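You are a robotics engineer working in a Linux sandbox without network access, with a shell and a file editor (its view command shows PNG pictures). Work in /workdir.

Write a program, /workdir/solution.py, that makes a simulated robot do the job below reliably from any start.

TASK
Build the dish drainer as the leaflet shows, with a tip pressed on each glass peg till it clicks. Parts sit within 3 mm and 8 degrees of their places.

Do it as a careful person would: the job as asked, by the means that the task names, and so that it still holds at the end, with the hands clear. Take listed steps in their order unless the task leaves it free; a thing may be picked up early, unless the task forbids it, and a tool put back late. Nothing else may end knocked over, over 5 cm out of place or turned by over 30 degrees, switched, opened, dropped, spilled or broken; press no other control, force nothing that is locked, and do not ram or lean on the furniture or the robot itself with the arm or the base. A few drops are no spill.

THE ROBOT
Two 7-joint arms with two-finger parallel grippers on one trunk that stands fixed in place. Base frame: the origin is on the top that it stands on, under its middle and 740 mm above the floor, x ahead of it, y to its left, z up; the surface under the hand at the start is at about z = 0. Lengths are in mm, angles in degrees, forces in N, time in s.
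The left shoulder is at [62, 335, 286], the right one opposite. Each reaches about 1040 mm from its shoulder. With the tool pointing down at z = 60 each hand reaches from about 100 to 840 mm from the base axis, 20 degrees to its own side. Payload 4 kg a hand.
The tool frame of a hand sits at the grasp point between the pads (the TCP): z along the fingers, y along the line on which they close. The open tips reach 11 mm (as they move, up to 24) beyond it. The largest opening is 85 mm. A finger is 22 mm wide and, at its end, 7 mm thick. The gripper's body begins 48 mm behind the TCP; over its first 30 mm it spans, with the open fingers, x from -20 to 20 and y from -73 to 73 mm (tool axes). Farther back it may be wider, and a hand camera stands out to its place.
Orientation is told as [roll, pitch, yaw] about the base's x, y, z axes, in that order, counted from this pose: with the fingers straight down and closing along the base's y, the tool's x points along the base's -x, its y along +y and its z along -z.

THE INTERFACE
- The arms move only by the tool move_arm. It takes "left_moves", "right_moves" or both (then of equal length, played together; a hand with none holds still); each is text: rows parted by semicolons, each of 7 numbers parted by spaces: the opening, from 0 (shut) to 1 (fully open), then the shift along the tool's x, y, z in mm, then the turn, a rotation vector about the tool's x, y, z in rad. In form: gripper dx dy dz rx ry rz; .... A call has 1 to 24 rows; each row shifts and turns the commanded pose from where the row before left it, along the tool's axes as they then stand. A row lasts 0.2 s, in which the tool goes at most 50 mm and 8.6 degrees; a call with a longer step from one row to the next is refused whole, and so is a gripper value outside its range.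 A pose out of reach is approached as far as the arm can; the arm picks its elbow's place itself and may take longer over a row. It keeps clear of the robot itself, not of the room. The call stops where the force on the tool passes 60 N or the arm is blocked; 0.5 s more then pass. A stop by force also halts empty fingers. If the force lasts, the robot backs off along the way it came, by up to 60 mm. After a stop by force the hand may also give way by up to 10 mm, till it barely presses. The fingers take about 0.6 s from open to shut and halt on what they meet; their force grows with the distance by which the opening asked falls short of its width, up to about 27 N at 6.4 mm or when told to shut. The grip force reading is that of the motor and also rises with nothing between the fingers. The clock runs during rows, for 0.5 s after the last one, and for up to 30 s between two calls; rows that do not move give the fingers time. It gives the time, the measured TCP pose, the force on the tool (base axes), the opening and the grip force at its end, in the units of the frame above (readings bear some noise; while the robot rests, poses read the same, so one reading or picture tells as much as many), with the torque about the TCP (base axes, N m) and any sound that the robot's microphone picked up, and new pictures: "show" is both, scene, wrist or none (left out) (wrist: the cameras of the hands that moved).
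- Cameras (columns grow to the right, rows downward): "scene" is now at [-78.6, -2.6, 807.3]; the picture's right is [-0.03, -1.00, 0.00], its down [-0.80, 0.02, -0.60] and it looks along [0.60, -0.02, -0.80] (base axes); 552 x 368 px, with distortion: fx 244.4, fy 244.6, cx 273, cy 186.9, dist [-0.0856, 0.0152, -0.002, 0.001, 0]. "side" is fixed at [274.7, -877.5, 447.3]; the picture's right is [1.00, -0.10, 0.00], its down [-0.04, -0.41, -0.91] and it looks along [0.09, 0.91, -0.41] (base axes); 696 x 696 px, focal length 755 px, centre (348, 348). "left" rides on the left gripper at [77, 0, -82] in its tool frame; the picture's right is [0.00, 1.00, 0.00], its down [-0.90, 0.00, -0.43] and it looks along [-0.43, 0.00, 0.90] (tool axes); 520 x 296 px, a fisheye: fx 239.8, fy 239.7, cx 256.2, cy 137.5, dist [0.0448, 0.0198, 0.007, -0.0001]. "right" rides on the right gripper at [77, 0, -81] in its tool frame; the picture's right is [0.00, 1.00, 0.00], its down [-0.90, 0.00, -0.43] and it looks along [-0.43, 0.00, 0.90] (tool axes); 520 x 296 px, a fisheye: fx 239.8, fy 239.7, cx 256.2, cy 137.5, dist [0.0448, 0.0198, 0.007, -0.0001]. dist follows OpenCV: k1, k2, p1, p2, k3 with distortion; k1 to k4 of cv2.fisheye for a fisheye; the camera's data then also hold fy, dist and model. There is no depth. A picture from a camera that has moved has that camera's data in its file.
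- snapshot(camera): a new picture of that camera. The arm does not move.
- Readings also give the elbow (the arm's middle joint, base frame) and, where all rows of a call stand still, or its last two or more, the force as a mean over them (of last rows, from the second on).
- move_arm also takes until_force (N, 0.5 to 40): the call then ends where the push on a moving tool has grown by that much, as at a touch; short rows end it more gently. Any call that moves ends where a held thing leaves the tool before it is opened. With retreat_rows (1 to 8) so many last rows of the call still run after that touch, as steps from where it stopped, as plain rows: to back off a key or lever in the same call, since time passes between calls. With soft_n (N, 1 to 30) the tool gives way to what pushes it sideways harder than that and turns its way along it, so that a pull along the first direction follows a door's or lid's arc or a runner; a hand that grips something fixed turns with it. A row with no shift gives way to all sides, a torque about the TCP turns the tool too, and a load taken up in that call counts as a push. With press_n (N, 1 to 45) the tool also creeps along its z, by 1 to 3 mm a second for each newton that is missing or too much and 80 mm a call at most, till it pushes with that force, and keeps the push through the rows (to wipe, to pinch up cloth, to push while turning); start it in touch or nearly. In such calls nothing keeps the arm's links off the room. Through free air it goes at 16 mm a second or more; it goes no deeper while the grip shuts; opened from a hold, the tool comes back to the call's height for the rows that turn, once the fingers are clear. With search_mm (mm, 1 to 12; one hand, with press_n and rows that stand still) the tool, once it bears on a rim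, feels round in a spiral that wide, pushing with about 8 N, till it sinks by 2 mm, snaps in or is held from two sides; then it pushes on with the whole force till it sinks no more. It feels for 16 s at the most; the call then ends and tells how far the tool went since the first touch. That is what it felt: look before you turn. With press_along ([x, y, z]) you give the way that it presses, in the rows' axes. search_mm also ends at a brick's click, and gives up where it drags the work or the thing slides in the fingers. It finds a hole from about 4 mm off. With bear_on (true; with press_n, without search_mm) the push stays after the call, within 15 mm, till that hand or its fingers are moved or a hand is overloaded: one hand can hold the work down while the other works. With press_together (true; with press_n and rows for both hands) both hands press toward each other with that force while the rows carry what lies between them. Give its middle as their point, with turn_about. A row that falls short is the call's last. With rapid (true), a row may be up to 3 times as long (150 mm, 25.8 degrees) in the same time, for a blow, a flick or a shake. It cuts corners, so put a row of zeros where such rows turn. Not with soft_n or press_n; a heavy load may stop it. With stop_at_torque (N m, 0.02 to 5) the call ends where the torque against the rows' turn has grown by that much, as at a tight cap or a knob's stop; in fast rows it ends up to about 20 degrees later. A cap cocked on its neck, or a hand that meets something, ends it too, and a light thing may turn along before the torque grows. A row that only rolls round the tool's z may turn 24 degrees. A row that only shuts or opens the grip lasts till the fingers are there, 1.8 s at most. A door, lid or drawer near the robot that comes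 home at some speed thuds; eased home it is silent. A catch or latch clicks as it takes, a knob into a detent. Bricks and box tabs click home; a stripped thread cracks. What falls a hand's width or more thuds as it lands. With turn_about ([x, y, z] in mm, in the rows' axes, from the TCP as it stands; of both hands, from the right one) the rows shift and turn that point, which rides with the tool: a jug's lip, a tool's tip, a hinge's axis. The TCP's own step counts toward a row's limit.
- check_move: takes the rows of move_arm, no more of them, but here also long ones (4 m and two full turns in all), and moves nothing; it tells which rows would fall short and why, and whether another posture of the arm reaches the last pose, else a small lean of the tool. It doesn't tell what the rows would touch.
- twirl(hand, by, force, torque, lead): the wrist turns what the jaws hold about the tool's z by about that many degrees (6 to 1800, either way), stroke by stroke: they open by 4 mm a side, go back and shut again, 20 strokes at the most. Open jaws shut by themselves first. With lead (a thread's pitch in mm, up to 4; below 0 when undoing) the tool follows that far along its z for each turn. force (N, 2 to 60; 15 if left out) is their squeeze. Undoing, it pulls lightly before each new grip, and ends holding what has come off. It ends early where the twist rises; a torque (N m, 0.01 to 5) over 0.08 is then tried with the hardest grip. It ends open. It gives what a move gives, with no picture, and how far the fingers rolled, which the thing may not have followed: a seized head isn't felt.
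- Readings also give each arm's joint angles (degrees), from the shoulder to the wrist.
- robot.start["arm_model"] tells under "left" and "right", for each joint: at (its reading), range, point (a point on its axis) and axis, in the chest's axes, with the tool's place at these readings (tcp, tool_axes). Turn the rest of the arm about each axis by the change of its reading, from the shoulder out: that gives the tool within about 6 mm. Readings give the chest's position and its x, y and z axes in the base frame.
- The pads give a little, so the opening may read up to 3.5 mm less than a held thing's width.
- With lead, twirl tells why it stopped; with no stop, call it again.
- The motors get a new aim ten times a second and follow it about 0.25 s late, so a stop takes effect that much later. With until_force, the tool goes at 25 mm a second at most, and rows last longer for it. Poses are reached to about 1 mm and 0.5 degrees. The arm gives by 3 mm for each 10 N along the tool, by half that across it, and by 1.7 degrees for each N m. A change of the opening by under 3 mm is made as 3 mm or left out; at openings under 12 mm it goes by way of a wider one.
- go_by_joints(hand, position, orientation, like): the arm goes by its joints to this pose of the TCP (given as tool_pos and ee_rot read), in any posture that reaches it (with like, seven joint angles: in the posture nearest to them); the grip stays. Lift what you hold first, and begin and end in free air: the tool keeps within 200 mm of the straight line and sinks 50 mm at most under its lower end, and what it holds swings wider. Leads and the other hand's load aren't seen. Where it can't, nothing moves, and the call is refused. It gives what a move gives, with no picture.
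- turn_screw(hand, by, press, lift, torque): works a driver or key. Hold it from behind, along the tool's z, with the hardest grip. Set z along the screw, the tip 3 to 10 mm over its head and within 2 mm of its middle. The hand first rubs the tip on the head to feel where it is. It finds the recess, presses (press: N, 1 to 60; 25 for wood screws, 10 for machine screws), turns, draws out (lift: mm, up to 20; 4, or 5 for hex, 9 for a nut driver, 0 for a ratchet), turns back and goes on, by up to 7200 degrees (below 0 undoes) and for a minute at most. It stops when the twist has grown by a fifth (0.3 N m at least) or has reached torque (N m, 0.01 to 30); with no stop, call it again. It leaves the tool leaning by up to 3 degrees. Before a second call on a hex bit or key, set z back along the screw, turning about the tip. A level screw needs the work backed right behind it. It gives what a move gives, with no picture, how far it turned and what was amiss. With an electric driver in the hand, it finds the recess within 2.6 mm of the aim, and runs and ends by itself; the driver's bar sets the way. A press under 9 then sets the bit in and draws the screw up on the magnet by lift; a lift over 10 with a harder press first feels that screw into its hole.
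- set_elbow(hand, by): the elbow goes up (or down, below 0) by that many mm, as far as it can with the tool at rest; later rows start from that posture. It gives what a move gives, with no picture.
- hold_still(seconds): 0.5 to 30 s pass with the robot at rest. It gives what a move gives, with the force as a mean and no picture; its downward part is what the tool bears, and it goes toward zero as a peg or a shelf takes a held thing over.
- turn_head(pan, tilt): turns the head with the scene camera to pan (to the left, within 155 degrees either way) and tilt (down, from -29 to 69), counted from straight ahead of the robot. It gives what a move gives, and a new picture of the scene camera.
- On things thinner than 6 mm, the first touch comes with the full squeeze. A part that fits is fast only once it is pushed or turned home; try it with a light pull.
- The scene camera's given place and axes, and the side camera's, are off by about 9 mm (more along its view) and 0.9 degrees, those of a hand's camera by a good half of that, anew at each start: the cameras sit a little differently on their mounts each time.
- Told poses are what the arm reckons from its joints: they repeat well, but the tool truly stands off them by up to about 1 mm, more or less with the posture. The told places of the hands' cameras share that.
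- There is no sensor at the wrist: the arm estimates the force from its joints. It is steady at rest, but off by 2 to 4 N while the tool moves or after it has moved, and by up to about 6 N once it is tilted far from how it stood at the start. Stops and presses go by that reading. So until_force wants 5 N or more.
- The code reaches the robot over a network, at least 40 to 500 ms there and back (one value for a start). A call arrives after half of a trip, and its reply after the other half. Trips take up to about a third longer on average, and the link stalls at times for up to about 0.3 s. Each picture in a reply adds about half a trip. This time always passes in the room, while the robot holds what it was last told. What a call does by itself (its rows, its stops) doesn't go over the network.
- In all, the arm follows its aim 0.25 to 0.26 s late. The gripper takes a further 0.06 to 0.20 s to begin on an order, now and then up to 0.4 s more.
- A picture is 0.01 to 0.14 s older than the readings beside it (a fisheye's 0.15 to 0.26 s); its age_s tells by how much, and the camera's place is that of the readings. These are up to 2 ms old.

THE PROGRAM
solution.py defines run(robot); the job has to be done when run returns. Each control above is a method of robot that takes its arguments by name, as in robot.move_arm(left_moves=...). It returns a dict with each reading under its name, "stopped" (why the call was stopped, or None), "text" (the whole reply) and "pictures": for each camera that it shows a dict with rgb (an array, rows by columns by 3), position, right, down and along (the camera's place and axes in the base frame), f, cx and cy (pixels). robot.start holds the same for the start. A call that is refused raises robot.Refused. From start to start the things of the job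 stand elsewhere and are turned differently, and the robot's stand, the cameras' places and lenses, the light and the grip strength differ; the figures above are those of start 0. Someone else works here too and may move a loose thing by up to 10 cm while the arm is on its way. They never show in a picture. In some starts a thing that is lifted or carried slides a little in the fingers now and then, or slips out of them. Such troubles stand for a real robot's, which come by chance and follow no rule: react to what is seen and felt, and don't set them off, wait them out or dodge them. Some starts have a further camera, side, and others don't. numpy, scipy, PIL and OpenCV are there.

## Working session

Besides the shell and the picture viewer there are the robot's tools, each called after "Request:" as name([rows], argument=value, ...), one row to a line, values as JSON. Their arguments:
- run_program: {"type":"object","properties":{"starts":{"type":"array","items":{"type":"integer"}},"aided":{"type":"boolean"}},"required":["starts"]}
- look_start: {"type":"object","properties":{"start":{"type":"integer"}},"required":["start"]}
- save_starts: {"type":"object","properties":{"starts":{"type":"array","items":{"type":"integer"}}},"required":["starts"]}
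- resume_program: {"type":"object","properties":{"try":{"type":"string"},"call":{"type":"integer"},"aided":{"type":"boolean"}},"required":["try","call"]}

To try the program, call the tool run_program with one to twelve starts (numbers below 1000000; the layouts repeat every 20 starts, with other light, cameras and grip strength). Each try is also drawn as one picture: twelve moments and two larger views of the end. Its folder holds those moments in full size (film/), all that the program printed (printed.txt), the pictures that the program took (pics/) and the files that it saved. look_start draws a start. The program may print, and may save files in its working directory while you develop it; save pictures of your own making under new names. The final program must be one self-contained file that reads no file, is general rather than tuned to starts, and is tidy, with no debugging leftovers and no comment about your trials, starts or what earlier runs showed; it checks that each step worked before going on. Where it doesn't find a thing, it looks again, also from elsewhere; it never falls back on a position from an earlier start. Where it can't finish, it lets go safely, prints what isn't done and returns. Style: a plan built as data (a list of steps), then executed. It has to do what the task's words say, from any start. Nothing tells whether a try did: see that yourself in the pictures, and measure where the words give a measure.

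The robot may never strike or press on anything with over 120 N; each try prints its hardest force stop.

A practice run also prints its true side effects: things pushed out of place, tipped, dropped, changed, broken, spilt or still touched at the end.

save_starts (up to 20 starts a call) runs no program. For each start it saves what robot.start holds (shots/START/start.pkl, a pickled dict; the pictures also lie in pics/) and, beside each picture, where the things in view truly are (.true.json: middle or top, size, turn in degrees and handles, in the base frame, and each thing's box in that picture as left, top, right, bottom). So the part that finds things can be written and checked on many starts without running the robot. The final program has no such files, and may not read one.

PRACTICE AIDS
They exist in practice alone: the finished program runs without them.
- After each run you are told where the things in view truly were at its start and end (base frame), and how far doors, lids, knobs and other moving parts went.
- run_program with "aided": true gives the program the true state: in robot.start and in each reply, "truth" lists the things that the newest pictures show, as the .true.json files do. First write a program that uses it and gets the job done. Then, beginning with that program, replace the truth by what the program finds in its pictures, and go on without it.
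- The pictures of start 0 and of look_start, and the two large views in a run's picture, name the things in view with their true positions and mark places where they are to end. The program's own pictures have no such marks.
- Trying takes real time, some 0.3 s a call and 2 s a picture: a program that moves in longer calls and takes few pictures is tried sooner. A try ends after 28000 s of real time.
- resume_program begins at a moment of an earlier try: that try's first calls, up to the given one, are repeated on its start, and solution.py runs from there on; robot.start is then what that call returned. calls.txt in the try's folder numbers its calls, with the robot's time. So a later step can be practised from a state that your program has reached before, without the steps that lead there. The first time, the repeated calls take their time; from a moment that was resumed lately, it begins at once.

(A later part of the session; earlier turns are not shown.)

```bash
cd /workdir && ls && wc -l src/*.py && cat mk.sh && cat ed.py && cat lg.sh tl.sh
```

```text
ba.py
bak
big1.pkl
big2.pkl
crop.py
dev.py
ed.py
exp
lg.sh
m1.pkl
meas.py
mk.sh
mont.py
o1.txt
o2.txt
orth.py
pg.py
pics
pk.py
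rp.py
runs
shots
show.py
solution.py
src
start0
sv.py
t20.py
t21.py
t22.py
t23.py
t24.py
t25.py
t26.py
t27.py
t28.py
t30.py
t31.py
t32.py
t33.py
t34.py
tiphyp.pkl
tipset.pkl
tipset.py
tl.sh
top.log
tr.py
v
zv.py
   216 src/a_geometry.py
   107 src/b_models.py
    82 src/b_parts.py
    16 src/b_plan.py
   192 src/c_vision.py
   230 src/d_arm.py
   470 src/e_scene.py
   176 src/f_paths.py
   191 src/g_looking.py
    78 src/h_choosing.py
   231 src/i_handling.py
   131 src/j_job.py
   105 src/z_dev.py
  2225 total
#!/bin/bash
# mk.sh [extra files]: builds solution.py with the development hooks
cd /workdir; for f in src/[a-y]_*.py; do cat $f; echo; echo; done > solution.py; cat src/z_dev.py "$@" >> solution.py; python3 -c "
import time;t=time.time();exec(compile(open('solution.py').read(),'s','exec'));_print('ok',round(time.time()-t,2),[(k.name,len(k.grasps),len(k.hull),len(k.skin)) for k in KINDS])"
import sys
def sub(f,a,b,n=1):
    p='/workdir/src/'+f; s=open(p).read(); assert s.count(a)==n,(f,a[:60],s.count(a)); open(p,'w').write(s.replace(a,b))
def block(f,start,end,new):
    "replaces from the text start up to (not including) the text end; end None: to the end of the file"
    p='/workdir/src/'+f; s=open(p).read(); assert s.count(start)==1,(f,start,s.count(start)); i=s.index(start); j=len(s) if end is None else s.index(end,i+1); open(p,'w').write(s[:i]+new+s[j:])
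#!/bin/bash
# lg.sh run: compact log
sed -E "s/(left|right) joints allow a turn about the tool's z of: \[[^]]*\]//; s/ r[0-9]+ p[0-9]+\]/]/; s/  +/ /g; s/\[ /[/g; s/ \]/]/g; s/-0\.( |\])/0\1/g; s/until_force/uf/" runs/$1/log.txt | grep -v "'show': 'wrist'" | cut -c1-${2:-200}
#!/bin/bash
# tl.sh run from [to]: very compact insertion log
./lg.sh $1 230 | sed -n "/===== $2/,/===== ${3:-XXX}/p" | sed -E 's/stopped in row ([0-9]+) \((left|right) hand\): /ST /; s/\{.uf.: ([0-9]+)\}/uf\1/; s/ w [0-9.]+//; s/^\[([0-9]+)s c([0-9]+)\]/\2/; s/foot \[([^ ]+ [^ ]+ [^ ]+) [^]]*\]/[\1]/; s/load \[([^ ]+ [^ ]+ [^ ]+) [^ ]+ ([^ ]+) [^]]*\]/L[\1 ry\2]/; s/ tool \[[^]]*\]//; s/the force on the tool changed.*//; s/F \[[^ ]+ [^ ]+ ([^ ]+)\]/F\1/; s/mv [0-9]+ //; s/\{\} //' | awk '/^[0-9]+ (uf[0-9]+ )?\[/{sub(/^[0-9]+ /,""); printf " | %s",$0; next}{printf "\n%s",$0}'
```

```bash
cd /workdir && cat src/a_geometry.py src/b_models.py src/b_parts.py src/b_plan.py
```

```text
import itertools
from collections import namedtuple

import cv2
import numpy as np
from scipy.optimize import linprog
from scipy.spatial.transform import Rotation

# ---------------------------------------------------------------- poses (4 x 4, mm)

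X, Y, Z = np.eye(3)


def unit(v):
    v = np.asarray(v, float)
    return v / (np.linalg.norm(v, axis=-1, keepdims=True) + 1e-12)


def pose(at=(0, 0, 0), axes=np.eye(3)):
    T = np.eye(4)
    T[:3, :3], T[:3, 3] = axes, at
    return T


def shift(x=0.0, y=0.0, z=0.0):
    return pose((x, y, z))


def turn(axis, degrees):
    return pose(axes=cv2.Rodrigues(np.asarray(axis, float) * np.radians(degrees))[0])


def inverse(T):
    return pose(-T[:3, :3].T @ T[:3, 3], T[:3, :3].T)


def carry(T, points):
    return np.asarray(points, float) @ T[:3, :3].T + T[:3, 3]


def twist_of(T):
    """A pose as six numbers: its shift and its rotation vector."""
    return np.r_[T[:3, 3], Rotation.from_matrix(T[:3, :3]).as_rotvec()]


def from_twist(v):
    return pose(v[:3], cv2.Rodrigues(np.array(v[3:], float))[0])


def gap_between(A, B):
    """Distance in mm and angle in degrees between two poses."""
    v = twist_of(inverse(A) @ B)
    return np.linalg.norm(v[:3]), np.degrees(np.linalg.norm(v[3:]))


def axes_along(z, x=X):
    """Axes with this z, and with x as near to the given one as it can be."""
    z = unit(z)
    y = np.cross(z, x)
    y = unit(y if np.linalg.norm(y) > 1e-6 else np.cross(z, Y))
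    return np.column_stack([np.cross(y, z), y, z])


# ---------------------------------------------------------------- solid models

BOX, ROD, BALL, DISC = range(4)
Solid = namedtuple("Solid", "kind centre axes half colour")


def box(xs, ys, zs, colour):
    span = np.array([xs, ys, zs], float)
    return Solid(BOX, span.mean(1), np.eye(3), abs(span[:, 1] - span[:, 0]) / 2, colour)


def rod(start, end, radius, colour):
    start, end = np.array(start, float), np.array(end, float)
    half = (radius, radius, np.linalg.norm(end - start) / 2)
    return Solid(ROD, (start + end) / 2, axes_along(end - start), half, colour)


def post(x, y, zs, radius, colour):
    return rod((x, y, zs[0]), (x, y, zs[1]), radius, colour)


def ball(centre, half, colour):
    return Solid(BALL, centre, np.eye(3), half, colour)


def mouth(centre, normal, radius, colour):
    """The dark opening of a hole, as a disc just over its face."""
    return Solid(DISC, np.add(centre, 0.03 * unit(normal)), axes_along(normal), (radius, radius, 0.01), colour)


def fence(x, y, half_x, half_y, wall, zs, colour, radius=0.0):
    """Four walls round a rectangle, given by its outer size and the outer radius of its corners."""
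    long, short = half_x - radius, half_y - max(radius, wall)
    solids = ([box((x - long, x + long), (y + s * (half_y - wall), y + s * half_y), zs, colour) for s in (-1, 1)]
              + [box((x + s * (half_x - wall), x + s * half_x), (y - short, y + short), zs, colour) for s in (-1, 1)])
    for degrees in np.arange(22.5, 360, 45) if radius else ():
        axes = turn(Z, degrees)[:3, :3]
        centre = (x, y, np.mean(zs)) + np.sign(axes[:, 0]) * (long, short, 0) + (0.96 * radius - wall / 2) * axes[:, 0]
        solids.append(Solid(BOX, centre, axes, (wall / 2, 0.39 * radius, np.ptp(zs) / 2), colour))
    return solids


class Model:
    """A set of convex solids that can be moved, joined, looked at and measured against."""

    def __init__(self, kind, centre, axes, half, colour):
        self.kind, self.centre, self.axes, self.half, self.colour = kind, centre, axes, half, colour

    @classmethod
    def of(cls, solids):
        return cls(*(np.array(column) for column in zip(*solids)))

    @classmethod
    def joined(cls, models):
        return cls(*(np.concatenate(column) for column in zip(*(m.columns() for m in models))))

    def columns(self):
        return self.kind, self.centre, self.axes, self.half, self.colour

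    def only(self, chosen):
        return Model(*(column[chosen] for column in self.columns()))

    def at(self, T):
        return Model(self.kind, carry(T, self.centre), T[:3, :3] @ self.axes, self.half, self.colour)

    def cast(self, eye, rays):
        """For each ray from the eye: distance to the first solid, its index (or -1) and its normal there."""
        to = self.centre - eye
        along = rays @ to.T
        reach = (self.half ** 2).sum(1)
        i, j = np.nonzero(((to ** 2).sum(1) - along ** 2 < reach) & (along > -np.sqrt(reach)))
        o = (np.einsum("nab,na->nb", self.axes, -to) / self.half)[j]
        d = np.einsum("nab,na->nb", self.axes[j], rays[i]) / self.half[j] + 1e-12
        kind = self.kind[j][:, None]
        curved = (kind == BALL) | ((kind != BOX) & (np.arange(3) < 2))
        near = np.where(curved, -np.inf, (-np.sign(d) - o) / d)
        far = np.where(curved, np.inf, (np.sign(d) - o) / d)
        a, b, c = (d * d * curved).sum(1) + 1e-18, (o * d * curved).sum(1), (o * o * curved).sum(1) - 1
        root = np.sqrt(np.maximum(b * b - a * c, 0))
        enter = np.maximum(near.max(1), (-b - root) / a)
        hit = np.nonzero((enter < np.minimum(far.min(1), (-b + root) / a)) & (enter > 0))[0]
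        hit = hit[np.argsort(-enter[hit])]
        spot = o[hit] + d[hit] * enter[hit, None]
        flat = near[hit] >= enter[hit, None]
        facing = np.where(flat.any(1, keepdims=True), flat, curved[hit]) * spot / self.half[j[hit]]
        distance, index, normal = np.full(len(rays), np.inf), np.full(len(rays), -1), np.zeros((len(rays), 3))
        distance[i[hit]], index[i[hit]] = enter[hit], j[hit]
        normal[i[hit]] = unit(np.einsum("nab,nb->na", self.axes[j[hit]], facing))
        return distance, index, normal

    def outline(self, eye, spacing):
        """Points and tangents along the solids' edges and, as the eye sees them, their silhouettes."""
        points, tangents = [], []
        for kind, centre, axes, half in zip(self.kind, self.centre, self.axes, self.half):
            step = spacing * np.linalg.norm(centre - eye)
            seen_from = axes.T @ (eye - centre) / half
            curves = []

            def line(middle, k):
                n = max(1, int(2 * half[k] / step))
                curves.append((middle + np.outer((np.arange(n) + 0.5) * 2 / n - 1, np.eye(3)[k]),
                               np.tile(np.eye(3)[k], (n, 1))))

            def ring(middle, u, v):
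                n = 4 * max(3, int(1.6 * half[0] / step))
                angle = (np.arange(n)[:, None] + 0.5) * 2 * np.pi / n
                curves.append((middle + np.cos(angle) * u + np.sin(angle) * v, np.cos(angle) * v - np.sin(angle) * u))

            if kind == BOX:
                for k, s, t in itertools.product(range(3), (-1, 1), (-1, 1)):
                    if s * seen_from[(k + 1) % 3] > 1 or t * seen_from[(k + 2) % 3] > 1:
                        line(np.roll([0.0, s, t], k), k)
            elif kind == BALL:
                far = max(np.linalg.norm(seen_from), 1.01)
                u, v, w = axes_along(seen_from).T
                ring(w / far, *(np.sqrt(1 - 1 / far ** 2) * np.array([u, v])))
            else:
                ring(Z, X, Y)
                far = np.linalg.norm(seen_from[:2])
                if kind == ROD:
                    ring(-Z, X, Y)
                    for s in (-1, 1) if far > 1 else ():
                        angle = np.arctan2(seen_from[1], seen_from[0]) + s * np.arccos(1 / far)
                        line(np.array([np.cos(angle), np.sin(angle), 0]), 2)
            for p, t in curves:
                points.append(centre + (p * half) @ axes.T)
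                tangents.append((t * half) @ axes.T)
        return np.vstack(points), unit(np.vstack(tangents))

    def clearance(self, points):
        """Distance of each point from the nearest solid, below zero inside."""
        q = abs(np.einsum("nab,pna->pnb", self.axes, points[:, None] - self.centre))
        round_ = self.kind != BOX
        q[:, round_, 0] = np.hypot(q[:, round_, 0], q[:, round_, 1])
        q[:, round_, 1] = -1e3
        q -= self.half
        return (np.linalg.norm(np.maximum(q, 0), axis=2) + np.minimum(q.max(2), 0)).min(1)


def ball_gap(balls, solids):
    """The least room between balls (x, y, z, radius) and a model."""
    low, high = balls[:, :3].min(0), balls[:, :3].max(0)
    size = np.einsum("nab,nb->na", abs(solids.axes), solids.half) + 110
    near = solids.only(((solids.centre + size > low) & (solids.centre - size < high)).all(1))
    return (near.clearance(balls[:, :3]) - balls[:, 3]).min() if len(near.kind) else 60.0


def balls_at(T, balls):
    return np.column_stack([carry(T, balls[:, :3]), balls[:, 3]])


def as_solids(balls):
    return Model.of([ball(b[:3], (b[3],) * 3, UNKNOWN) for b in balls if b[3] > 8])
# ---------------------------------------------------------------- the kit, the room and the hands

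CREAM, MAT, SLATE, WOOD = (222, 220, 208), (116, 119, 131), (72, 72, 78), (178, 140, 96)
TEAL, DEEP_TEAL, BAMBOO, STEEL = (42, 138, 134), (22, 78, 78), (205, 155, 80), (150, 145, 140)
HOLE, SHADE, BLACK, RED = (45, 38, 30), (95, 94, 86), (32, 31, 30), (170, 50, 45)
UNKNOWN = (np.nan,) * 3

# The kit's frame lies on the table under the tray's middle, x toward the leaflet.
MAT_TOP, TRAY_FLOOR, SOCKET_TOP, PIN_TOP, FENCE_TOP = 11.0, 21.0, 42.0, 35.0, 34.4
BOARD_X, BOARD_Y, TRAY_X, TRAY_Y = (-174, 118), (-418, 418), 108, 156
SOCKETS = [(78, 64 * k) for k in (2, 1, 0, -1, -2)]
RAIL_XS, RAIL_Y, PIN_SPAN = (20, -80), 42, 96
POT_XY = (-30, -112)
HOOP_HOLES = [31 * (k - 2.5) for k in range(6)]
PEG_STANDS = [(77.5, -200 - 47 * k) for k in range(5)]
HOOP_STANDS = [(29.5, 212 + 34 * k) for k in range(6)]
DIVIDER_STAND = (-27.5, -345)

UNFENCED_TRAY = Model.of(
    [box((-TRAY_X, TRAY_X), (-TRAY_Y, TRAY_Y), (MAT_TOP, TRAY_FLOOR), CREAM)]
    + fence(0, 0, TRAY_X, TRAY_Y, 3.7, (TRAY_FLOOR, 28.3), CREAM)
    + [post(x, y, (TRAY_FLOOR, SOCKET_TOP), 10.7, CREAM) for x, y in SOCKETS]
    + [mouth((x, y, SOCKET_TOP), Z, 6.1, SHADE) for x, y in SOCKETS]
    + [post(x, RAIL_Y + s * PIN_SPAN, (TRAY_FLOOR, PIN_TOP), 3.7, CREAM) for x in RAIL_XS for s in (-1, 1)])
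TRAY = Model.joined([UNFENCED_TRAY, Model.of(fence(*POT_XY, 48.85, 31.85, 3.2, (TRAY_FLOOR, FENCE_TOP), CREAM))])
BOARD = Model.of(
    [box(BOARD_X, BOARD_Y, (0, MAT_TOP - 1), WOOD),
     box(np.add(BOARD_X, (2, -2)), np.add(BOARD_Y, (2, -2)), (MAT_TOP - 1, MAT_TOP), MAT)]
    + [post(x, y, (MAT_TOP, 29), 12.6, SLATE) for x, y in PEG_STANDS]
    + [box((x - 9, x + 9), (194, 402), (MAT_TOP, 31), SLATE) for x in (-20.5, 79.5)]
    + [box(DIVIDER_STAND[0] + s * np.array([2.4, 12]), DIVIDER_STAND[1] + np.array([-25.6, 25.6]), (MAT_TOP, 31), SLATE)
       for s in (-1, 1)])
KIT = Model.joined([TRAY, BOARD])
TABLE_X, TABLE_Y = (-430, 360), (-720, 720)
TABLE = Model.of([box(TABLE_X, TABLE_Y, (-40, 0), WOOD)])
ROOM = Model.joined([
    Model.of([box((365, 600), (-1500, 1500), (-40, 1500), UNKNOWN),
              box((-1500, 600), (725, 900), (-40, 1500), UNKNOWN),
              box((-50, 600), (-1500, -740), (-40, 700), UNKNOWN),
              box((325, 400), (-218, 218), (0, 245), UNKNOWN), box((200, 330), (-218, 218), (0, 55), UNKNOWN)]),
    Model.of([box((0, 318), (-218, 218), (-12, 0), UNKNOWN)]).at(shift(149) @ turn(Y, -54))])
TRUNK = Model.of([post(0, 0, (0, 85), 50, UNKNOWN), box((-90, 72), (-28, 28), (60, 114), UNKNOWN),
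                  rod((0, 0, 100), (-130, 0, 700), 25, UNKNOWN), ball((-110, 0, 790), (70, 70, 70), UNKNOWN)])

FULL_OPENING = 85.0


def finger_end(opening):
    """How far the fingers reach beyond the TCP at this opening."""
    return 24.0 - 57.15 + np.sqrt(57.15 ** 2 - (opening / 2 - 5.3) ** 2)


def finger_model(opening):
    """The two pads as the hand's camera sees them."""
    end, y = finger_end(opening), opening / 2
    return Model.of([box((-10.8, 8.7), (s * y, s * (y + 7.6)), (end - 37, end), BLACK) for s in (-1, 1)])


def hand_mask(opening):
    """What else of the hand hides things from a camera."""
    end, y = finger_end(opening), opening / 2
    return Model.of([box((-21, 21), (-62, 62), (-140, -52), UNKNOWN)]
                    + [box((-8, 8), (s * (y + 7), s * (y + 16)), (end - 45, end - 7), UNKNOWN) for s in (-1, 1)]
                    + [box((-21, 21), (s * max(y - 6, 4), s * (y + 42)), (-60, end - 39), UNKNOWN) for s in (-1, 1)])


def hand_balls(opening):
    """The hand as rows of x, y, z, radius in the tool's frame: the fingers, and the rest."""
    end, y = finger_end(opening), opening / 2
    finger = ([(x, y + 3.6, end - z, 3.6) for x in (-7.4, 0, 7.4) for z in (3.6, 10, 18, 26, 34)]
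              + [(x, y + out, end, 0) for x in (-11, 11) for out in (0, 7.2)]
              + [(0, y + 7, end - 11, 5), (0, y + 8, end - 19, 6), (0, y + 9, end - 28, 6.5)])
    link = ([(x, y + 13, end - 47, 11) for x in (-7, 7)]
            + [(0, y + 22, end - 52, 12), (0, 21 + 0.6 * y, -58, 19), (0, 36 + 0.5 * y, -62, 16),
               (0, 49 + 0.12 * y, -66 - 0.5 * y, 14), (0, 30, -92, 20)])
    body = ([(0, 0, -68, 20), (0, 0, -105, 40), (0, 0, -140, 41), (0, 0, -180, 42), (0, 0, -220, 44), (0, 0, -260, 46),
             (88, 0, -94, 21), (60, 0, -108, 12), (-48, 0, -100, 19), (-48, 0, -124, 19)]
            + [(56, side, -164, 24) for side in (-28, 0, 28)])
    mirror = (1, -1, 1, 1)
    return np.vstack([finger, np.multiply(finger, mirror)]), np.vstack([link, np.multiply(link, mirror), body])


# ---------------------------------------------------------------- the parts, each upright with its foot at z = 0

def hoop_solids():
    solids = [rod((-31.5, 0, 92), (31.5, 0, 92), 6, TEAL)]
    for s in (-1, 1):
        bends = [(50 * s, 0, 0), (50 * s, 0, 80), (46.5 * s, 0, 88.5), (38 * s, 0, 92), (31.5 * s, 0, 92)]
        solids += [rod(a, b, 2.3, STEEL) for a, b in zip(bends, bends[1:])]
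    return solids


PEG_MODEL = Model.of([post(0, 0, (0, 88.4), 5.85, BAMBOO), post(0, 0, (88.4, 97.6), 3.9, BAMBOO)])
TIP_MODEL = Model.of([post(0, 0, (0, 15), 8.4, TEAL), ball((0, 0, 15), (8.39, 8.39, 5.3), TEAL),
                      mouth((0, 0, 0), -Z, 4.2, (8, 25, 25))])
RAIL_MODEL = Model.of([box((-12.1, 12.1), (-106, 106), (0, 22), BAMBOO)]
                      + [mouth((0, y, 22), Z, 2.45, HOLE) for y in HOOP_HOLES]
                      + [mouth((0, s * PIN_SPAN, z), n, 3.9, HOLE) for s in (-1, 1) for z, n in ((22, Z), (0, -Z))])
HOOP_MODEL = Model.of(hoop_solids())
POT_MODEL = Model.of(fence(0, 0, 45, 28, 2.5, (0, 77.6), TEAL, 6)
                     + fence(0, 0, 42.5, 25.5, 0.2, (4, 77.4), DEEP_TEAL, 3.5)
                     + [box((-42.5, 42.5), (-25.5, 25.5), zs, colour)
                        for zs, colour in (((0, 1), TEAL), ((1, 4), np.multiply(DEEP_TEAL, 0.7)))]
                     + [box((s * 2.65, s * 4.75), (t * 25.5, t * 21.1), zs, colour) for s in (-1, 1) for t in (-1, 1)
                        for zs, colour in (((4, 75.9), DEEP_TEAL), ((75.9, 76), TEAL))])
DIVIDER_MODEL = Model.of([box((-5.85, 5.85), (-17.6, 17.6), (76, 94), CREAM),
                          box((-1.85, 1.85), (-24.2, 24.2), (0, 76), CREAM)])
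# ---------------------------------------------------------------- how each part can lie and be held

# T: the tool in the part's frame; play: degrees by which the part may stand askew about the tool's x.
Grasp = namedtuple("Grasp", "T width opening cost play")
STEEP = (0, 15, -15, 30, -30, 45, -45)
SLANTED = (45, -45, 55, -55)
CROSSWISE = (90, -90, 70, -70, 110, -110)
OVERTURNED = (135, -135)


def pinches(point, closing, width, spare, pasts, tilts=STEEP, sides=(0,), approach=-Z, cost=0.0, play=0.4):
    """Grasps with this point between the pads, the fingers' ends so far past it and their middle beside it."""
    grasps = []
    for tilt, past, side in itertools.product(tilts, pasts, sides):
        z = carry(turn(closing, tilt), approach)
        T = pose(point, np.column_stack([np.cross(closing, z), closing, z])) @ shift(side, 0, past - finger_end(width))
        price = cost + 0.02 * min(abs(tilt), 60) + 0.02 * abs(side) + 0.5 * (1 - (past + 1) / (max(pasts) + 1))
        grasps.append(Grasp(T, width, min(width + spare, FULL_OPENING), price, play))
    return grasps


def thinned(points, cell):
    return points[np.unique(np.round(points / cell), axis=0, return_index=True)[1]]


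def edge_points(model):
    return thinned(np.vstack([model.outline(1e4 * eye, 5e-4)[0] for eye in (*np.eye(3), *-np.eye(3))]), 1.5)


class Kind:
    """A sort of part. Its rests are the ways it can lie, the handiest first; it may be set down in the first few."""

    def __init__(self, name, count, model, colour, turns, rests, handy, grasps):
        self.name, self.count, self.model, self.colour = name, count, model, colour
        self.symmetries = [turn(Z, 360 * k / turns) for k in range(turns)]
        self.round = turns > 2
        self.hull, self.tinted = edge_points(model), edge_points(model.only((model.colour == colour).all(1)))
        self.middle = (self.hull.min(0) + self.hull.max(0)) / 2
        self.foot = self.hull[self.hull[:, 2] < 1]
        self.size = np.linalg.norm(np.ptp(self.hull, axis=0))
        self.skin = np.pad(thinned(self.hull, 14), ((0, 0), (0, 1)), constant_values=3)
        self.rests = [rest @ shift(*-self.middle) for rest in rests]
        self.handy = self.rests[:handy]
        self.grasps = [grasp for grasp in sorted(grasps, key=lambda grasp: grasp.cost)
                       if ball_gap(balls_at(grasp.T, hand_balls(grasp.width)[1]), model) > 0]

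    def nearest(self, T, like):
        """Of the poses that look the same as this one, the nearest to another."""
        if self.round:
            return pose(T[:3, 3], axes_along(T[:3, 2], like[:3, 0]))
        return min((T @ symmetry for symmetry in self.symmetries), key=lambda S: gap_between(S, like)[1])


UPRIGHT, UPSIDE_DOWN = np.eye(4), turn(Y, 180)

PEG = Kind("glass peg", 5, PEG_MODEL, BAMBOO, 12, [UPRIGHT, turn(Y, 90)], 2,
           pinches((0, 0, 70), Y, 11.7, 16, (28, 20, 12), tilts=(0, 15, -15, 30, -30))
           + pinches((0, 0, 65), Y, 11.7, 16, (3,), tilts=SLANTED, sides=(-8, 8))
           + pinches((0, 0, 50), Y, 11.7, 16, (3,), tilts=CROSSWISE[:2]))
TIP = Kind("peg tip", 5, TIP_MODEL, TEAL, 12, [UPRIGHT, turn(Y, 90), UPSIDE_DOWN], 3,
           pinches((0, 0, 8), Y, 16.8, 14, (5.5, 3, 1), tilts=(0, 15, -15, 30, -30))
           + pinches((0, 0, 8), Y, 16.8, 14, (4.5, 2.5), tilts=SLANTED, sides=(-6.5, 6.5))
           + pinches((0, 0, 7), Y, 16.8, 14, (4,), tilts=OVERTURNED, sides=(0, -4, 4))
           + pinches((0, 0, 8), Y, 16.8, 14, (4,), tilts=CROSSWISE + (180, 160, -160))
           + pinches((0, 0, 8), Y, 16.8, 6, (4.5,), tilts=(0,), cost=0.8)
           + pinches((0, 0, 8), Y, 16.8, 6, (4.5,), tilts=SLANTED, sides=(-6.5, 6.5), cost=0.8))
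RAIL = Kind("bamboo rail", 2, RAIL_MODEL, BAMBOO, 2, [UPRIGHT, turn(X, 90), turn(Y, 90), UPSIDE_DOWN], 2,
            [grasp for y in (-15, 15, 45, -45, 75, -75)
             for grasp in pinches((0, y, 12), X, 24.2, 10, (7, 3, 0), cost=0.01 * abs(y + 15))]
            + [grasp for closing, approach, width in ((X, Z, 24.2), (Z, X, 22), (-Z, X, 22)) for y in (-55, 55)
               for grasp in pinches((0, y, 11), closing, width, 14, (2,), SLANTED, approach=approach, cost=1)])
HOOP = Kind("plate hoop", 6, HOOP_MODEL, TEAL, 2, [UPRIGHT, turn(X, 90)], 0,
            pinches((0, 0, 92), Y, 12, 8, (8, 5), tilts=(0, 15, -15, 30, -30), play=2.5)
            + [grasp for x in (-50, 50) for grasp in
               pinches((x, 0, 68), X, 4.6, 14, (2,), tilts=SLANTED, sides=(-8.5, 8.5), cost=1)])
POT = Kind("cutlery pot", 1, POT_MODEL, TEAL, 2, [UPRIGHT, turn(X, 90), turn(Y, 90), UPSIDE_DOWN], 3,
           pinches((0, 0, 64), Y, 56, 16, (12, 5), tilts=STEEP + OVERTURNED)
           + [grasp for s in (-1, 1) for grasp in pinches((s * 43.75, 0, 70), X, 2.5, 16, (8, 4), cost=1.2)])
DIVIDER = Kind("pot divider", 1, DIVIDER_MODEL, CREAM, 2, [UPRIGHT, turn(Y, 90)], 0,
               pinches((0, 0, 86), X, 11.7, 14, (7, 4), tilts=(0, 15, -15, 30, -30))
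               + pinches((0, 0, 86), Y, 35.2, 12, (3,), tilts=STEEP + SLANTED, sides=(0, -8, 8), cost=1))
KINDS = [PEG, TIP, RAIL, HOOP, POT, DIVIDER]
# ---------------------------------------------------------------- the plan, in the leaflet's order

# place: the part's pose in the kit's frame; depth: how far it goes in; hosts: the steps whose parts take it.
Slot = namedtuple("Slot", "name kind place depth hosts clicks", defaults=((), False))

SEATED, STAND_DEPTH = 2.5, 19
STANDS = {PEG: PEG_STANDS, HOOP: HOOP_STANDS, DIVIDER: [DIVIDER_STAND]}
PLAN = (
    [Slot(f"peg {k + 1}", PEG, shift(x, y, TRAY_FLOOR), 21) for k, (x, y) in enumerate(SOCKETS)]
    + [Slot(f"tip {k + 1}", TIP, shift(x, y, TRAY_FLOOR + 88.4), 9.2, (f"peg {k + 1}",), clicks=True)
       for k, (x, y) in enumerate(SOCKETS)]
    + [Slot(f"rail {k + 1}", RAIL, shift(x, RAIL_Y, TRAY_FLOOR), 14) for k, x in enumerate(RAIL_XS)]
    + [Slot(f"hoop {k + 1}", HOOP, shift(np.mean(RAIL_XS), RAIL_Y + y, 27), 16, ("rail 1", "rail 2"))
       for k, y in enumerate(HOOP_HOLES)]
    + [Slot("pot", POT, shift(*POT_XY, TRAY_FLOOR), 13.4),
       Slot("divider", DIVIDER, shift(*POT_XY, TRAY_FLOOR + 4), 72, ("pot",))])
```

```bash
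cd /workdir && cat src/c_vision.py src/d_arm.py
```

```text
# ---------------------------------------------------------------- pictures and model fitting


class Frame:
    """A pose that is being estimated, with what was expected of it (spreads in mm and degrees, own axes)."""

    def __init__(self, T, mm=1.0, degrees=1.0):
        self.T, self.expected = T.copy(), T.copy()
        self.spread = np.r_[np.ones(3) * mm, np.radians(np.ones(3) * degrees)]


def chained(frames):
    T = np.eye(4)
    for frame in frames:
        T = T @ frame.T
    return T


Body = namedtuple("Body", "model chain")


class View:
    """A picture with its lens. The chain leads from the base to the camera; robot: the bodies of it in view."""

    def __init__(self, picture, chain, robot):
        self.chain, self.robot = chain, robot
        self.rgb = np.ascontiguousarray(picture["rgb"])
        self.smooth = cv2.GaussianBlur(self.rgb.astype(np.float32), (0, 0), 0.6)
        self.focal = np.array([picture["f"], picture.get("fy", picture["f"])])
        self.middle = np.array([picture["cx"], picture["cy"]])
        self.dist = np.array(picture.get("dist", np.zeros(5)), float)
        self.fisheye = picture.get("model") == "fisheye"
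        self.size = np.array(self.rgb.shape[1::-1])

    @property
    def T(self):
        return chained(self.chain)

    def bent(self, xy):
        """The lens's distortion of ideal picture coordinates."""
        r2, k = (xy ** 2).sum(-1, keepdims=True), self.dist
        if self.fisheye:
            return xy * (1 + r2 * (k[0] + r2 * (k[1] + r2 * (k[2] + r2 * k[3]))))
        r2 = np.minimum(r2, 3.0)
        return (xy * (1 + r2 * (k[0] + r2 * (k[1] + r2 * k[4])))
                + 2 * xy * (xy * k[[3, 2]]).sum(-1, keepdims=True) + r2 * k[[3, 2]])

    def pixels(self, points):
        p = carry(inverse(self.T), points)
        if self.fisheye:
            off = np.linalg.norm(p[..., :2], axis=-1, keepdims=True) + 1e-9
            xy = p[..., :2] / off * np.arctan2(off, p[..., 2:])
        else:
            xy = p[..., :2] / np.maximum(p[..., 2:], 1e-3)
        return self.bent(xy) * self.focal + self.middle

    def rays(self, pixels):
        target = (np.asarray(pixels, float) - self.middle) / self.focal
        xy = target.copy()
        for _ in range(12):
            xy += 0.8 * (target - self.bent(xy))
        if self.fisheye:
            angle = np.linalg.norm(xy, axis=-1, keepdims=True) + 1e-9
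            local = np.concatenate([xy * np.sin(angle) / angle, np.cos(angle)], -1)
        else:
            local = unit(np.concatenate([xy, np.ones_like(xy[..., :1])], -1))
        return local @ self.T[:3, :3].T

    def on_level(self, pixels, z):
        """Where the rays through these pixels meet a level plane."""
        rays, eye = self.rays(pixels), self.T[:3, 3]
        return eye + rays * (z - eye[2]) / np.minimum(rays[..., 2:], -1e-3)

    def inside(self, pixels, margin=3):
        return ((pixels >= margin) & (pixels <= self.size - 1 - margin)).all(-1)

    def colours(self, pixels):
        flat = pixels.reshape(-1, 2).astype(np.float32)
        flat = np.pad(flat, ((0, 256 - len(flat) % 256), (0, 0))).reshape(-1, 256, 2)
        found = cv2.remap(self.smooth, flat, None, cv2.INTER_CUBIC, borderMode=cv2.BORDER_REPLICATE)
        return found.reshape(-1, 3)[:pixels.size // 2].reshape(*pixels.shape[:-1], 3)


def placed(bodies):
    return Model.joined([body.model.at(chained(body.chain)) for body in bodies])


def expected_colours(scene, eye, rays):
    _, index, normal = scene.cast(eye, rays)
    colour = np.where(index[:, None] < 0, np.nan, scene.colour[index])
    return colour * (0.68 + 0.32 * normal[:, 2:].clip(0, 1))


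# Shadows make brightness a poor guide, so colours are compared with most of it taken out.
SHADING = np.eye(3) - 0.65 / 3


class Edges:
    """The edges that a body should show in a view, each with the change of colour across it."""

    def __init__(self, view, body, scene, spacing=3.0):
        self.view, self.body = view, body
        T, eye = chained(body.chain), view.T[:3, 3]
        points, tangents = body.model.at(T).outline(eye, spacing / view.focal[0])
        pixels = view.pixels(points)
        keep = view.inside(pixels)
        points, tangents, pixels = points[keep], tangents[keep], pixels[keep]
        keep = scene.cast(eye, unit(points - eye))[0] > np.linalg.norm(points - eye, axis=1) - 0.5
        points, tangents, pixels = points[keep], tangents[keep], pixels[keep]
        normals = unit(view.pixels(points + 0.1 * tangents) - pixels)[:, ::-1] * (1, -1)
        sides = view.rays(np.vstack([pixels + d * normals for d in (-1.8, -0.4, 0.4, 1.8)]))
        colours = expected_colours(scene, eye, sides).reshape(4, -1, 3)
        step, wide_step = colours[2] - colours[1], colours[3] - colours[0]
        keep = (np.linalg.norm(step, axis=1) > 28) & ((unit(step) * wide_step).sum(1) > 22)
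        self.local = carry(inverse(T), points[keep])
        self.normals, self.change = normals[keep], unit(step[keep] @ SHADING)
        self.found, self.weight = pixels[keep], np.zeros(keep.sum())

    def points(self):
        return carry(chained(self.body.chain), self.local)

    def search(self, reach):
        """Finds each edge in the picture, within so many pixels of its expected place."""
        pixels = self.view.pixels(self.points())
        offsets = np.arange(-reach - 1, reach + 1.01, 0.5)
        profile = self.view.colours(pixels[:, None] + offsets[:, None] * self.normals[:, None])
        slope = (profile[:, 2:] - profile[:, :-2]) @ SHADING
        fitting = np.einsum("nkc,nc->nk", slope, self.change)
        fitting *= fitting > 0.45 * np.linalg.norm(slope, axis=2)
        before, middle, after = fitting[:, :-2], fitting[:, 1:-1], fitting[:, 2:]
        offsets = offsets[2:-2]
        peaks = middle * ((middle >= before) & (middle > after))
        k = (np.sqrt(peaks) * np.exp(-0.5 * (offsets / reach) ** 2)).argmax(1)
        row = np.arange(len(k))
        bend = before[row, k] - 2 * middle[row, k] + after[row, k] - 1e-6
        fine = (0.25 * (before[row, k] - after[row, k]) / bend).clip(-0.25, 0.25)
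        self.found = pixels + (offsets[k] + fine)[:, None] * self.normals
        self.weight = ((peaks[row, k] - 1) / 4).clip(0, 1)

    def errors(self):
        return ((self.view.pixels(self.points()) - self.found) * self.normals).sum(1)

    def slopes(self, free):
        """How each error changes with each free frame's six numbers."""
        points = self.points()
        moved = self.view.pixels(points[:, None] + 0.01 * np.eye(3)) - self.view.pixels(points)[:, None]
        by_point = np.einsum("nkp,np->nk", moved, self.normals) / 0.01
        result = np.zeros((len(points), len(free), 6))
        for chain, sign in ((self.body.chain, 1), (self.view.chain, -1)):
            for depth, frame in enumerate(chain):
                if frame in free:
                    T = chained(chain[:depth + 1])
                    result[:, free.index(frame)] += sign * np.hstack(
                        [by_point @ T[:3, :3], np.cross(points - T[:3, 3], by_point) @ T[:3, :3]])
        return result.reshape(len(points), 6 * len(free))

    def confirmed(self, within=1.0):
        return (self.weight > 0.15) & (abs(self.errors()) < within)


Sight = namedtuple("Sight", "view bodies others")
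EDGE_NOISE = 0.7


def fit(sights, free, reaches=(6, 3, 2), spacing=3.0):
    """Moves the free frames till the bodies' edges lie on those in the pictures. Returns the edges."""
    precision = np.concatenate([1 / frame.spread ** 2 for frame in free])
    for reach in reaches:
        groups = []
        for sight in sights:
            scene = placed(sight.bodies + sight.others)
            groups += [Edges(sight.view, body, scene, spacing) for body in sight.bodies]
        for edges in groups:
            edges.search(reach)
        slopes = np.vstack([edges.slopes(free) for edges in groups])
        errors = np.concatenate([edges.errors() for edges in groups])
        weight = np.concatenate([edges.weight for edges in groups]) / EDGE_NOISE ** 2
        strayed = np.concatenate([twist_of(inverse(frame.expected) @ frame.T) for frame in free])
        step = np.zeros(len(precision))
        for scale in np.geomspace(reach / 2, max(0.45, reach / 6), 6):
            trust = weight / (1 + ((errors + slopes @ step) / scale) ** 2)
            step = -np.linalg.solve(slopes.T @ (slopes * trust[:, None]) + np.diag(precision),
                                    slopes.T @ (trust * errors) + precision * strayed)
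        for frame, twist in zip(free, step.reshape(-1, 6)):
            frame.T = frame.T @ from_twist(twist)
    return groups


def agreement(groups, within=1.0):
    """The share of the expected edges that the pictures confirm."""
    confirmed = np.concatenate([edges.confirmed(within) for edges in groups])
    return confirmed.sum() / max(len(confirmed), 12)
# ---------------------------------------------------------------- the arms

HAND_DOWN = pose(axes=np.diag([-1.0, 1, -1]))
STILL = np.zeros((2, 6))
ENDLESS = np.array([True, False, True, False, True, False, True])


class Kinematics:
    """One arm's joints (radians), for choosing postures and foreseeing joint moves."""

    def __init__(self, told, chest):
        self.points = carry(chest, told["point"])
        self.axes = unit(np.array(told["axis"]) @ chest[:3, :3].T)
        self.zero = np.radians(told["at"])
        self.limits = np.radians(told["range"])
        x, _, z = np.array(told["tool_axes"], float)
        self.tool = chest @ pose(told["tcp"], axes_along(z, x))
        self.foot = self.points[0] * (1, 1, 0)
        self.sense = np.sign(self.axes[0, 2])

    def forward(self, joints):
        """For each posture: the joints' points and axes, and the tool's pose."""
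        n = len(joints)
        turns = Rotation.from_rotvec(((joints - self.zero)[..., None] * self.axes).reshape(-1, 3))
        turns = turns.as_matrix().reshape(n, 7, 3, 3)
        R, p = np.tile(np.eye(3), (n, 1, 1)), np.zeros((n, 3))
        points, axes = np.empty((n, 7, 3)), np.empty((n, 7, 3))
        for k in range(7):
            points[:, k], axes[:, k] = R @ self.points[k] + p, R @ self.axes[k]
            R = R @ turns[:, k]
            p = points[:, k] - R @ self.points[k]
        tools = np.tile(np.eye(4), (n, 1, 1))
        tools[:, :3, :3], tools[:, :3, 3] = R @ self.tool[:3, :3], R @ self.tool[:3, 3] + p
        return points, axes, tools

    def strain(self, joints):
        """How awkward each posture is, and the slope of that."""
        half = (self.limits[:, 1] - self.limits[:, 0]) / 2
        used = ((joints - self.limits.mean(1)) / half).clip(-1.05, 1.05)
        sideways = np.array([0, 0, 0.25, 0, 0.04, 0, 0.02])
        return (used ** 10 + sideways * joints ** 2).sum(1), 10 * used ** 9 / half + 2 * sideways * joints

    def solve(self, targets, seeds, ease=0.0, rounds=24):
        """The postures near the seeds that reach the targets, and which of them do so inside the limits."""
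        joints = np.array(seeds, float)
        for k in range(rounds):
            points, axes, tools = self.forward(joints)
            miss = np.hstack([(targets[:, :3, 3] - tools[:, :3, 3]) / 400,
                              Rotation.from_matrix(targets[:, :3, :3] @ tools[:, :3, :3].swapaxes(1, 2)).as_rotvec()])
            J = np.concatenate([np.cross(axes, tools[:, None, :3, 3] - points) / 400, axes], 2).swapaxes(1, 2)
            wish = (-ease * self.strain(joints)[1]).clip(-0.3, 0.3) * (k < rounds - 5)
            rest = miss[..., None] - J @ wish[..., None]
            step = wish + (J.swapaxes(1, 2) @ np.linalg.solve(J @ J.swapaxes(1, 2) + 0.002 * np.eye(6), rest))[..., 0]
            joints += step / np.maximum(1, abs(step).max(1, keepdims=True) / 0.5)
            if ease:
                joints = np.where(ENDLESS, (joints + np.pi) % (2 * np.pi) - np.pi, joints)
        margin = np.radians([10, 6, 10, 4, 10, 5, 10])
        inside = ((joints > self.limits[:, 0] + margin) & (joints < self.limits[:, 1] - margin)).all(1)
        return joints, inside & (np.linalg.norm(miss, axis=1) < 0.004) & (joints[:, 3] > np.radians(18))

    def seeds(self, target):
        wrist = carry(target, (0, 0, -310)) - self.foot
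        bearing = self.sense * np.arctan2(wrist[1], wrist[0])
        return [[bearing + 0.6 * elbow, 0.5, elbow, 1.6, -0.4 * elbow, 1.1, roll]
                for elbow in (-0.9, 0, 0.9) for roll in (-1.6, 1.6)]

    def link_balls(self, points):
        """The upper arm and the forearm as balls."""
        along = np.vstack([np.linspace(points[1], points[3], 8)[2:], np.linspace(points[3], points[5], 7)[1:]])
        return np.column_stack([along, np.full(len(along), 56.0)])

    def column(self):
        return Model.of([rod(self.foot, self.foot + 170 * Z, 47, UNKNOWN),
                         rod(self.foot + 170 * Z, self.foot + 335 * Z, 60, UNKNOWN)])


def twists_between(start, end, step):
    """A straight move as rows of at most this length."""
    distance, angle = gap_between(start, end)
    count = int(max(distance / step, angle / 7) + 1)
    spin = twist_of(inverse(start) @ end)[3:] / count
    axes = [start[:3, :3] @ cv2.Rodrigues(k * spin)[0] for k in range(count)]
    return [np.r_[(end - start)[:3, 3] @ R / count, spin] for R in axes]


class Setback(Exception):
    """An action did not go as planned."""


class Slipped(Setback):
    """The thing in hand has left the fingers."""


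class Arm:
    """One arm's readings and plain moves. Poses are true ones: told ones, set right by what the camera saw."""

    def __init__(self, rig, name):
        self.rig, self.name = rig, name
        start = rig.reading
        chest = pose(start["chest position"], Rotation.from_matrix(np.transpose(start["chest axes"])).as_matrix())
        self.kin = Kinematics(start["arm_model"][name], chest)
        self.asked = min(self.opening, FULL_OPENING)
        self.error, self.steady = np.eye(4), self.told
        self.mount = None
        self.load, self.job, self.held_width, self.clicked = None, None, None, False

    def read(self, what):
        return self.rig.reading[f"{self.name}_{what}"]

    @property
    def told(self):
        turned = Rotation.from_euler("xyz", self.read("ee_rot"), degrees=True).as_matrix()
        return pose(self.read("tool_pos"), turned) @ HAND_DOWN

    @property
    def T(self):
        return self.error @ self.told

    @property
    def aim(self):
        """The tool's pose without the jitter of its joints; moves are counted from here."""
        return self.error @ self.steady

    @property
    def joints(self):
        return np.radians(self.read("joint angles"))

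    @property
    def opening(self):
        return self.read("gripper_width")

    @property
    def push(self):
        """The upward force on the tool."""
        return self.read("contact_force")[2]

    def play(self, twists, **options):
        """One call of rows, each a shift and a turn of the tool. Returns why it was stopped, if it was."""
        rows = "; ".join(" ".join(f"{value:.5f}" for value in (self.asked / FULL_OPENING, *twist)) for twist in twists)
        self.rig.call("move_arm", **{f"{self.name}_moves": rows}, **options)
        heard = self.rig.reading["text"].partition("heard:")[2].partition("\n")[0]
        self.clicked |= "snap" in heard or "click" in heard
        due = self.steady
        for twist in twists:
            due = due @ from_twist(twist)
        self.steady = self.told
        if np.any(twists):
            jitter = (self.steady - due)[:3, 3]
            self.steady[:3, 3] -= 0.7 * jitter * (abs(jitter) < 1.2)
        else:
            self.steady[:3, 3] = due[:3, 3]
        return self.rig.reading["stopped"]

    def glide(self, *poses, step=40.0, **options):
        """Straight through the poses. Returns why the move was stopped, if it was."""
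        legs = zip((self.aim, *poses), poses, np.broadcast_to(step, len(poses)))
        twists = [twist for leg in legs for twist in twists_between(*leg)]
        for k in range(0, len(twists), 24):
            stopped = self.play(twists[k:k + 24], **options)
            if stopped:
                return stopped
        return None

    def grip(self, opening):
        self.asked = float(np.clip(opening, 0, FULL_OPENING))
        self.play(STILL)

    def check_load(self):
        left = "left the tool" in (self.rig.reading.get("stopped") or "")
        if self.load and (left or self.opening < max(self.held_width - 2.5, self.held_width / 2)):
            raise Slipped(f"the {self.load.kind.name} slipped out of the {self.name} hand")

    def swing(self, joints, T):
        """By the joints to this pose, in this posture."""
        told = inverse(self.error) @ T @ HAND_DOWN
        self.rig.call("go_by_joints", hand=self.name, position=told[:3, 3].tolist(), like=np.degrees(joints).tolist(),
                      orientation=Rotation.from_matrix(told[:3, :3]).as_euler("xyz", degrees=True).tolist())
        self.steady = self.told
        return self.rig.reading["stopped"]

    def look(self):
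        """A view from the hand's camera; its chain is the tool's frame and the camera's mount."""
        self.play(STILL, show="wrist")
        pictures = self.rig.reading["pictures"]
        picture = pictures.get(self.name) or self.rig.robot.snapshot(camera=self.name)["pictures"][self.name]
        if self.mount is None:
            self.mount = Frame(inverse(self.told) @ camera_pose(picture), (4, 4, 8), 0.6)
        tool = Frame(self.T, 0.4, 0.08)
        robot = [Body(finger_model(self.opening), [tool]), Body(hand_mask(self.opening), [tool]),
                 Body(Model.joined([self.kin.column(), self.rig.other(self).solids()]), [])]
        if self.load:
            robot.append(Body(self.load.kind.model, [tool] + self.load.chain))
        return View(picture, [tool, self.mount], robot)

    def adopt(self, view):
        """Takes over where the newest view shows the tool to be."""
        self.error = view.chain[0].T @ inverse(self.told)

    def balls(self):
        points, _, _ = self.kin.forward(self.joints[None])
        return np.vstack([self.kin.link_balls(points[0]), balls_at(self.T, np.vstack(hand_balls(self.opening)))])

    def solids(self):
        return Model.joined([as_solids(self.balls()), self.kin.column()])


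def camera_pose(picture):
    return pose(picture["position"], axes_along(picture["along"], picture["right"]))


class Rig:
    """The robot and its newest readings."""

    def __init__(self, robot):
        self.robot, self.reading = robot, robot.start
        self.arms = [Arm(self, "left"), Arm(self, "right")]

    def call(self, control, **arguments):
        try:
            self.reading = getattr(self.robot, control)(**arguments)
        except self.robot.Refused as refusal:
            raise Setback(f"{control} was refused: {refusal}") from None

    def other(self, arm):
        return self.arms[arm is self.arms[0]]

    def head_view(self, pan, tilt):
        self.call("turn_head", pan=pan, tilt=tilt)
        picture = self.reading["pictures"]["scene"]
        return View(picture, [Frame(camera_pose(picture), 12, 1.5)], [Body(arm.solids(), []) for arm in self.arms])
```

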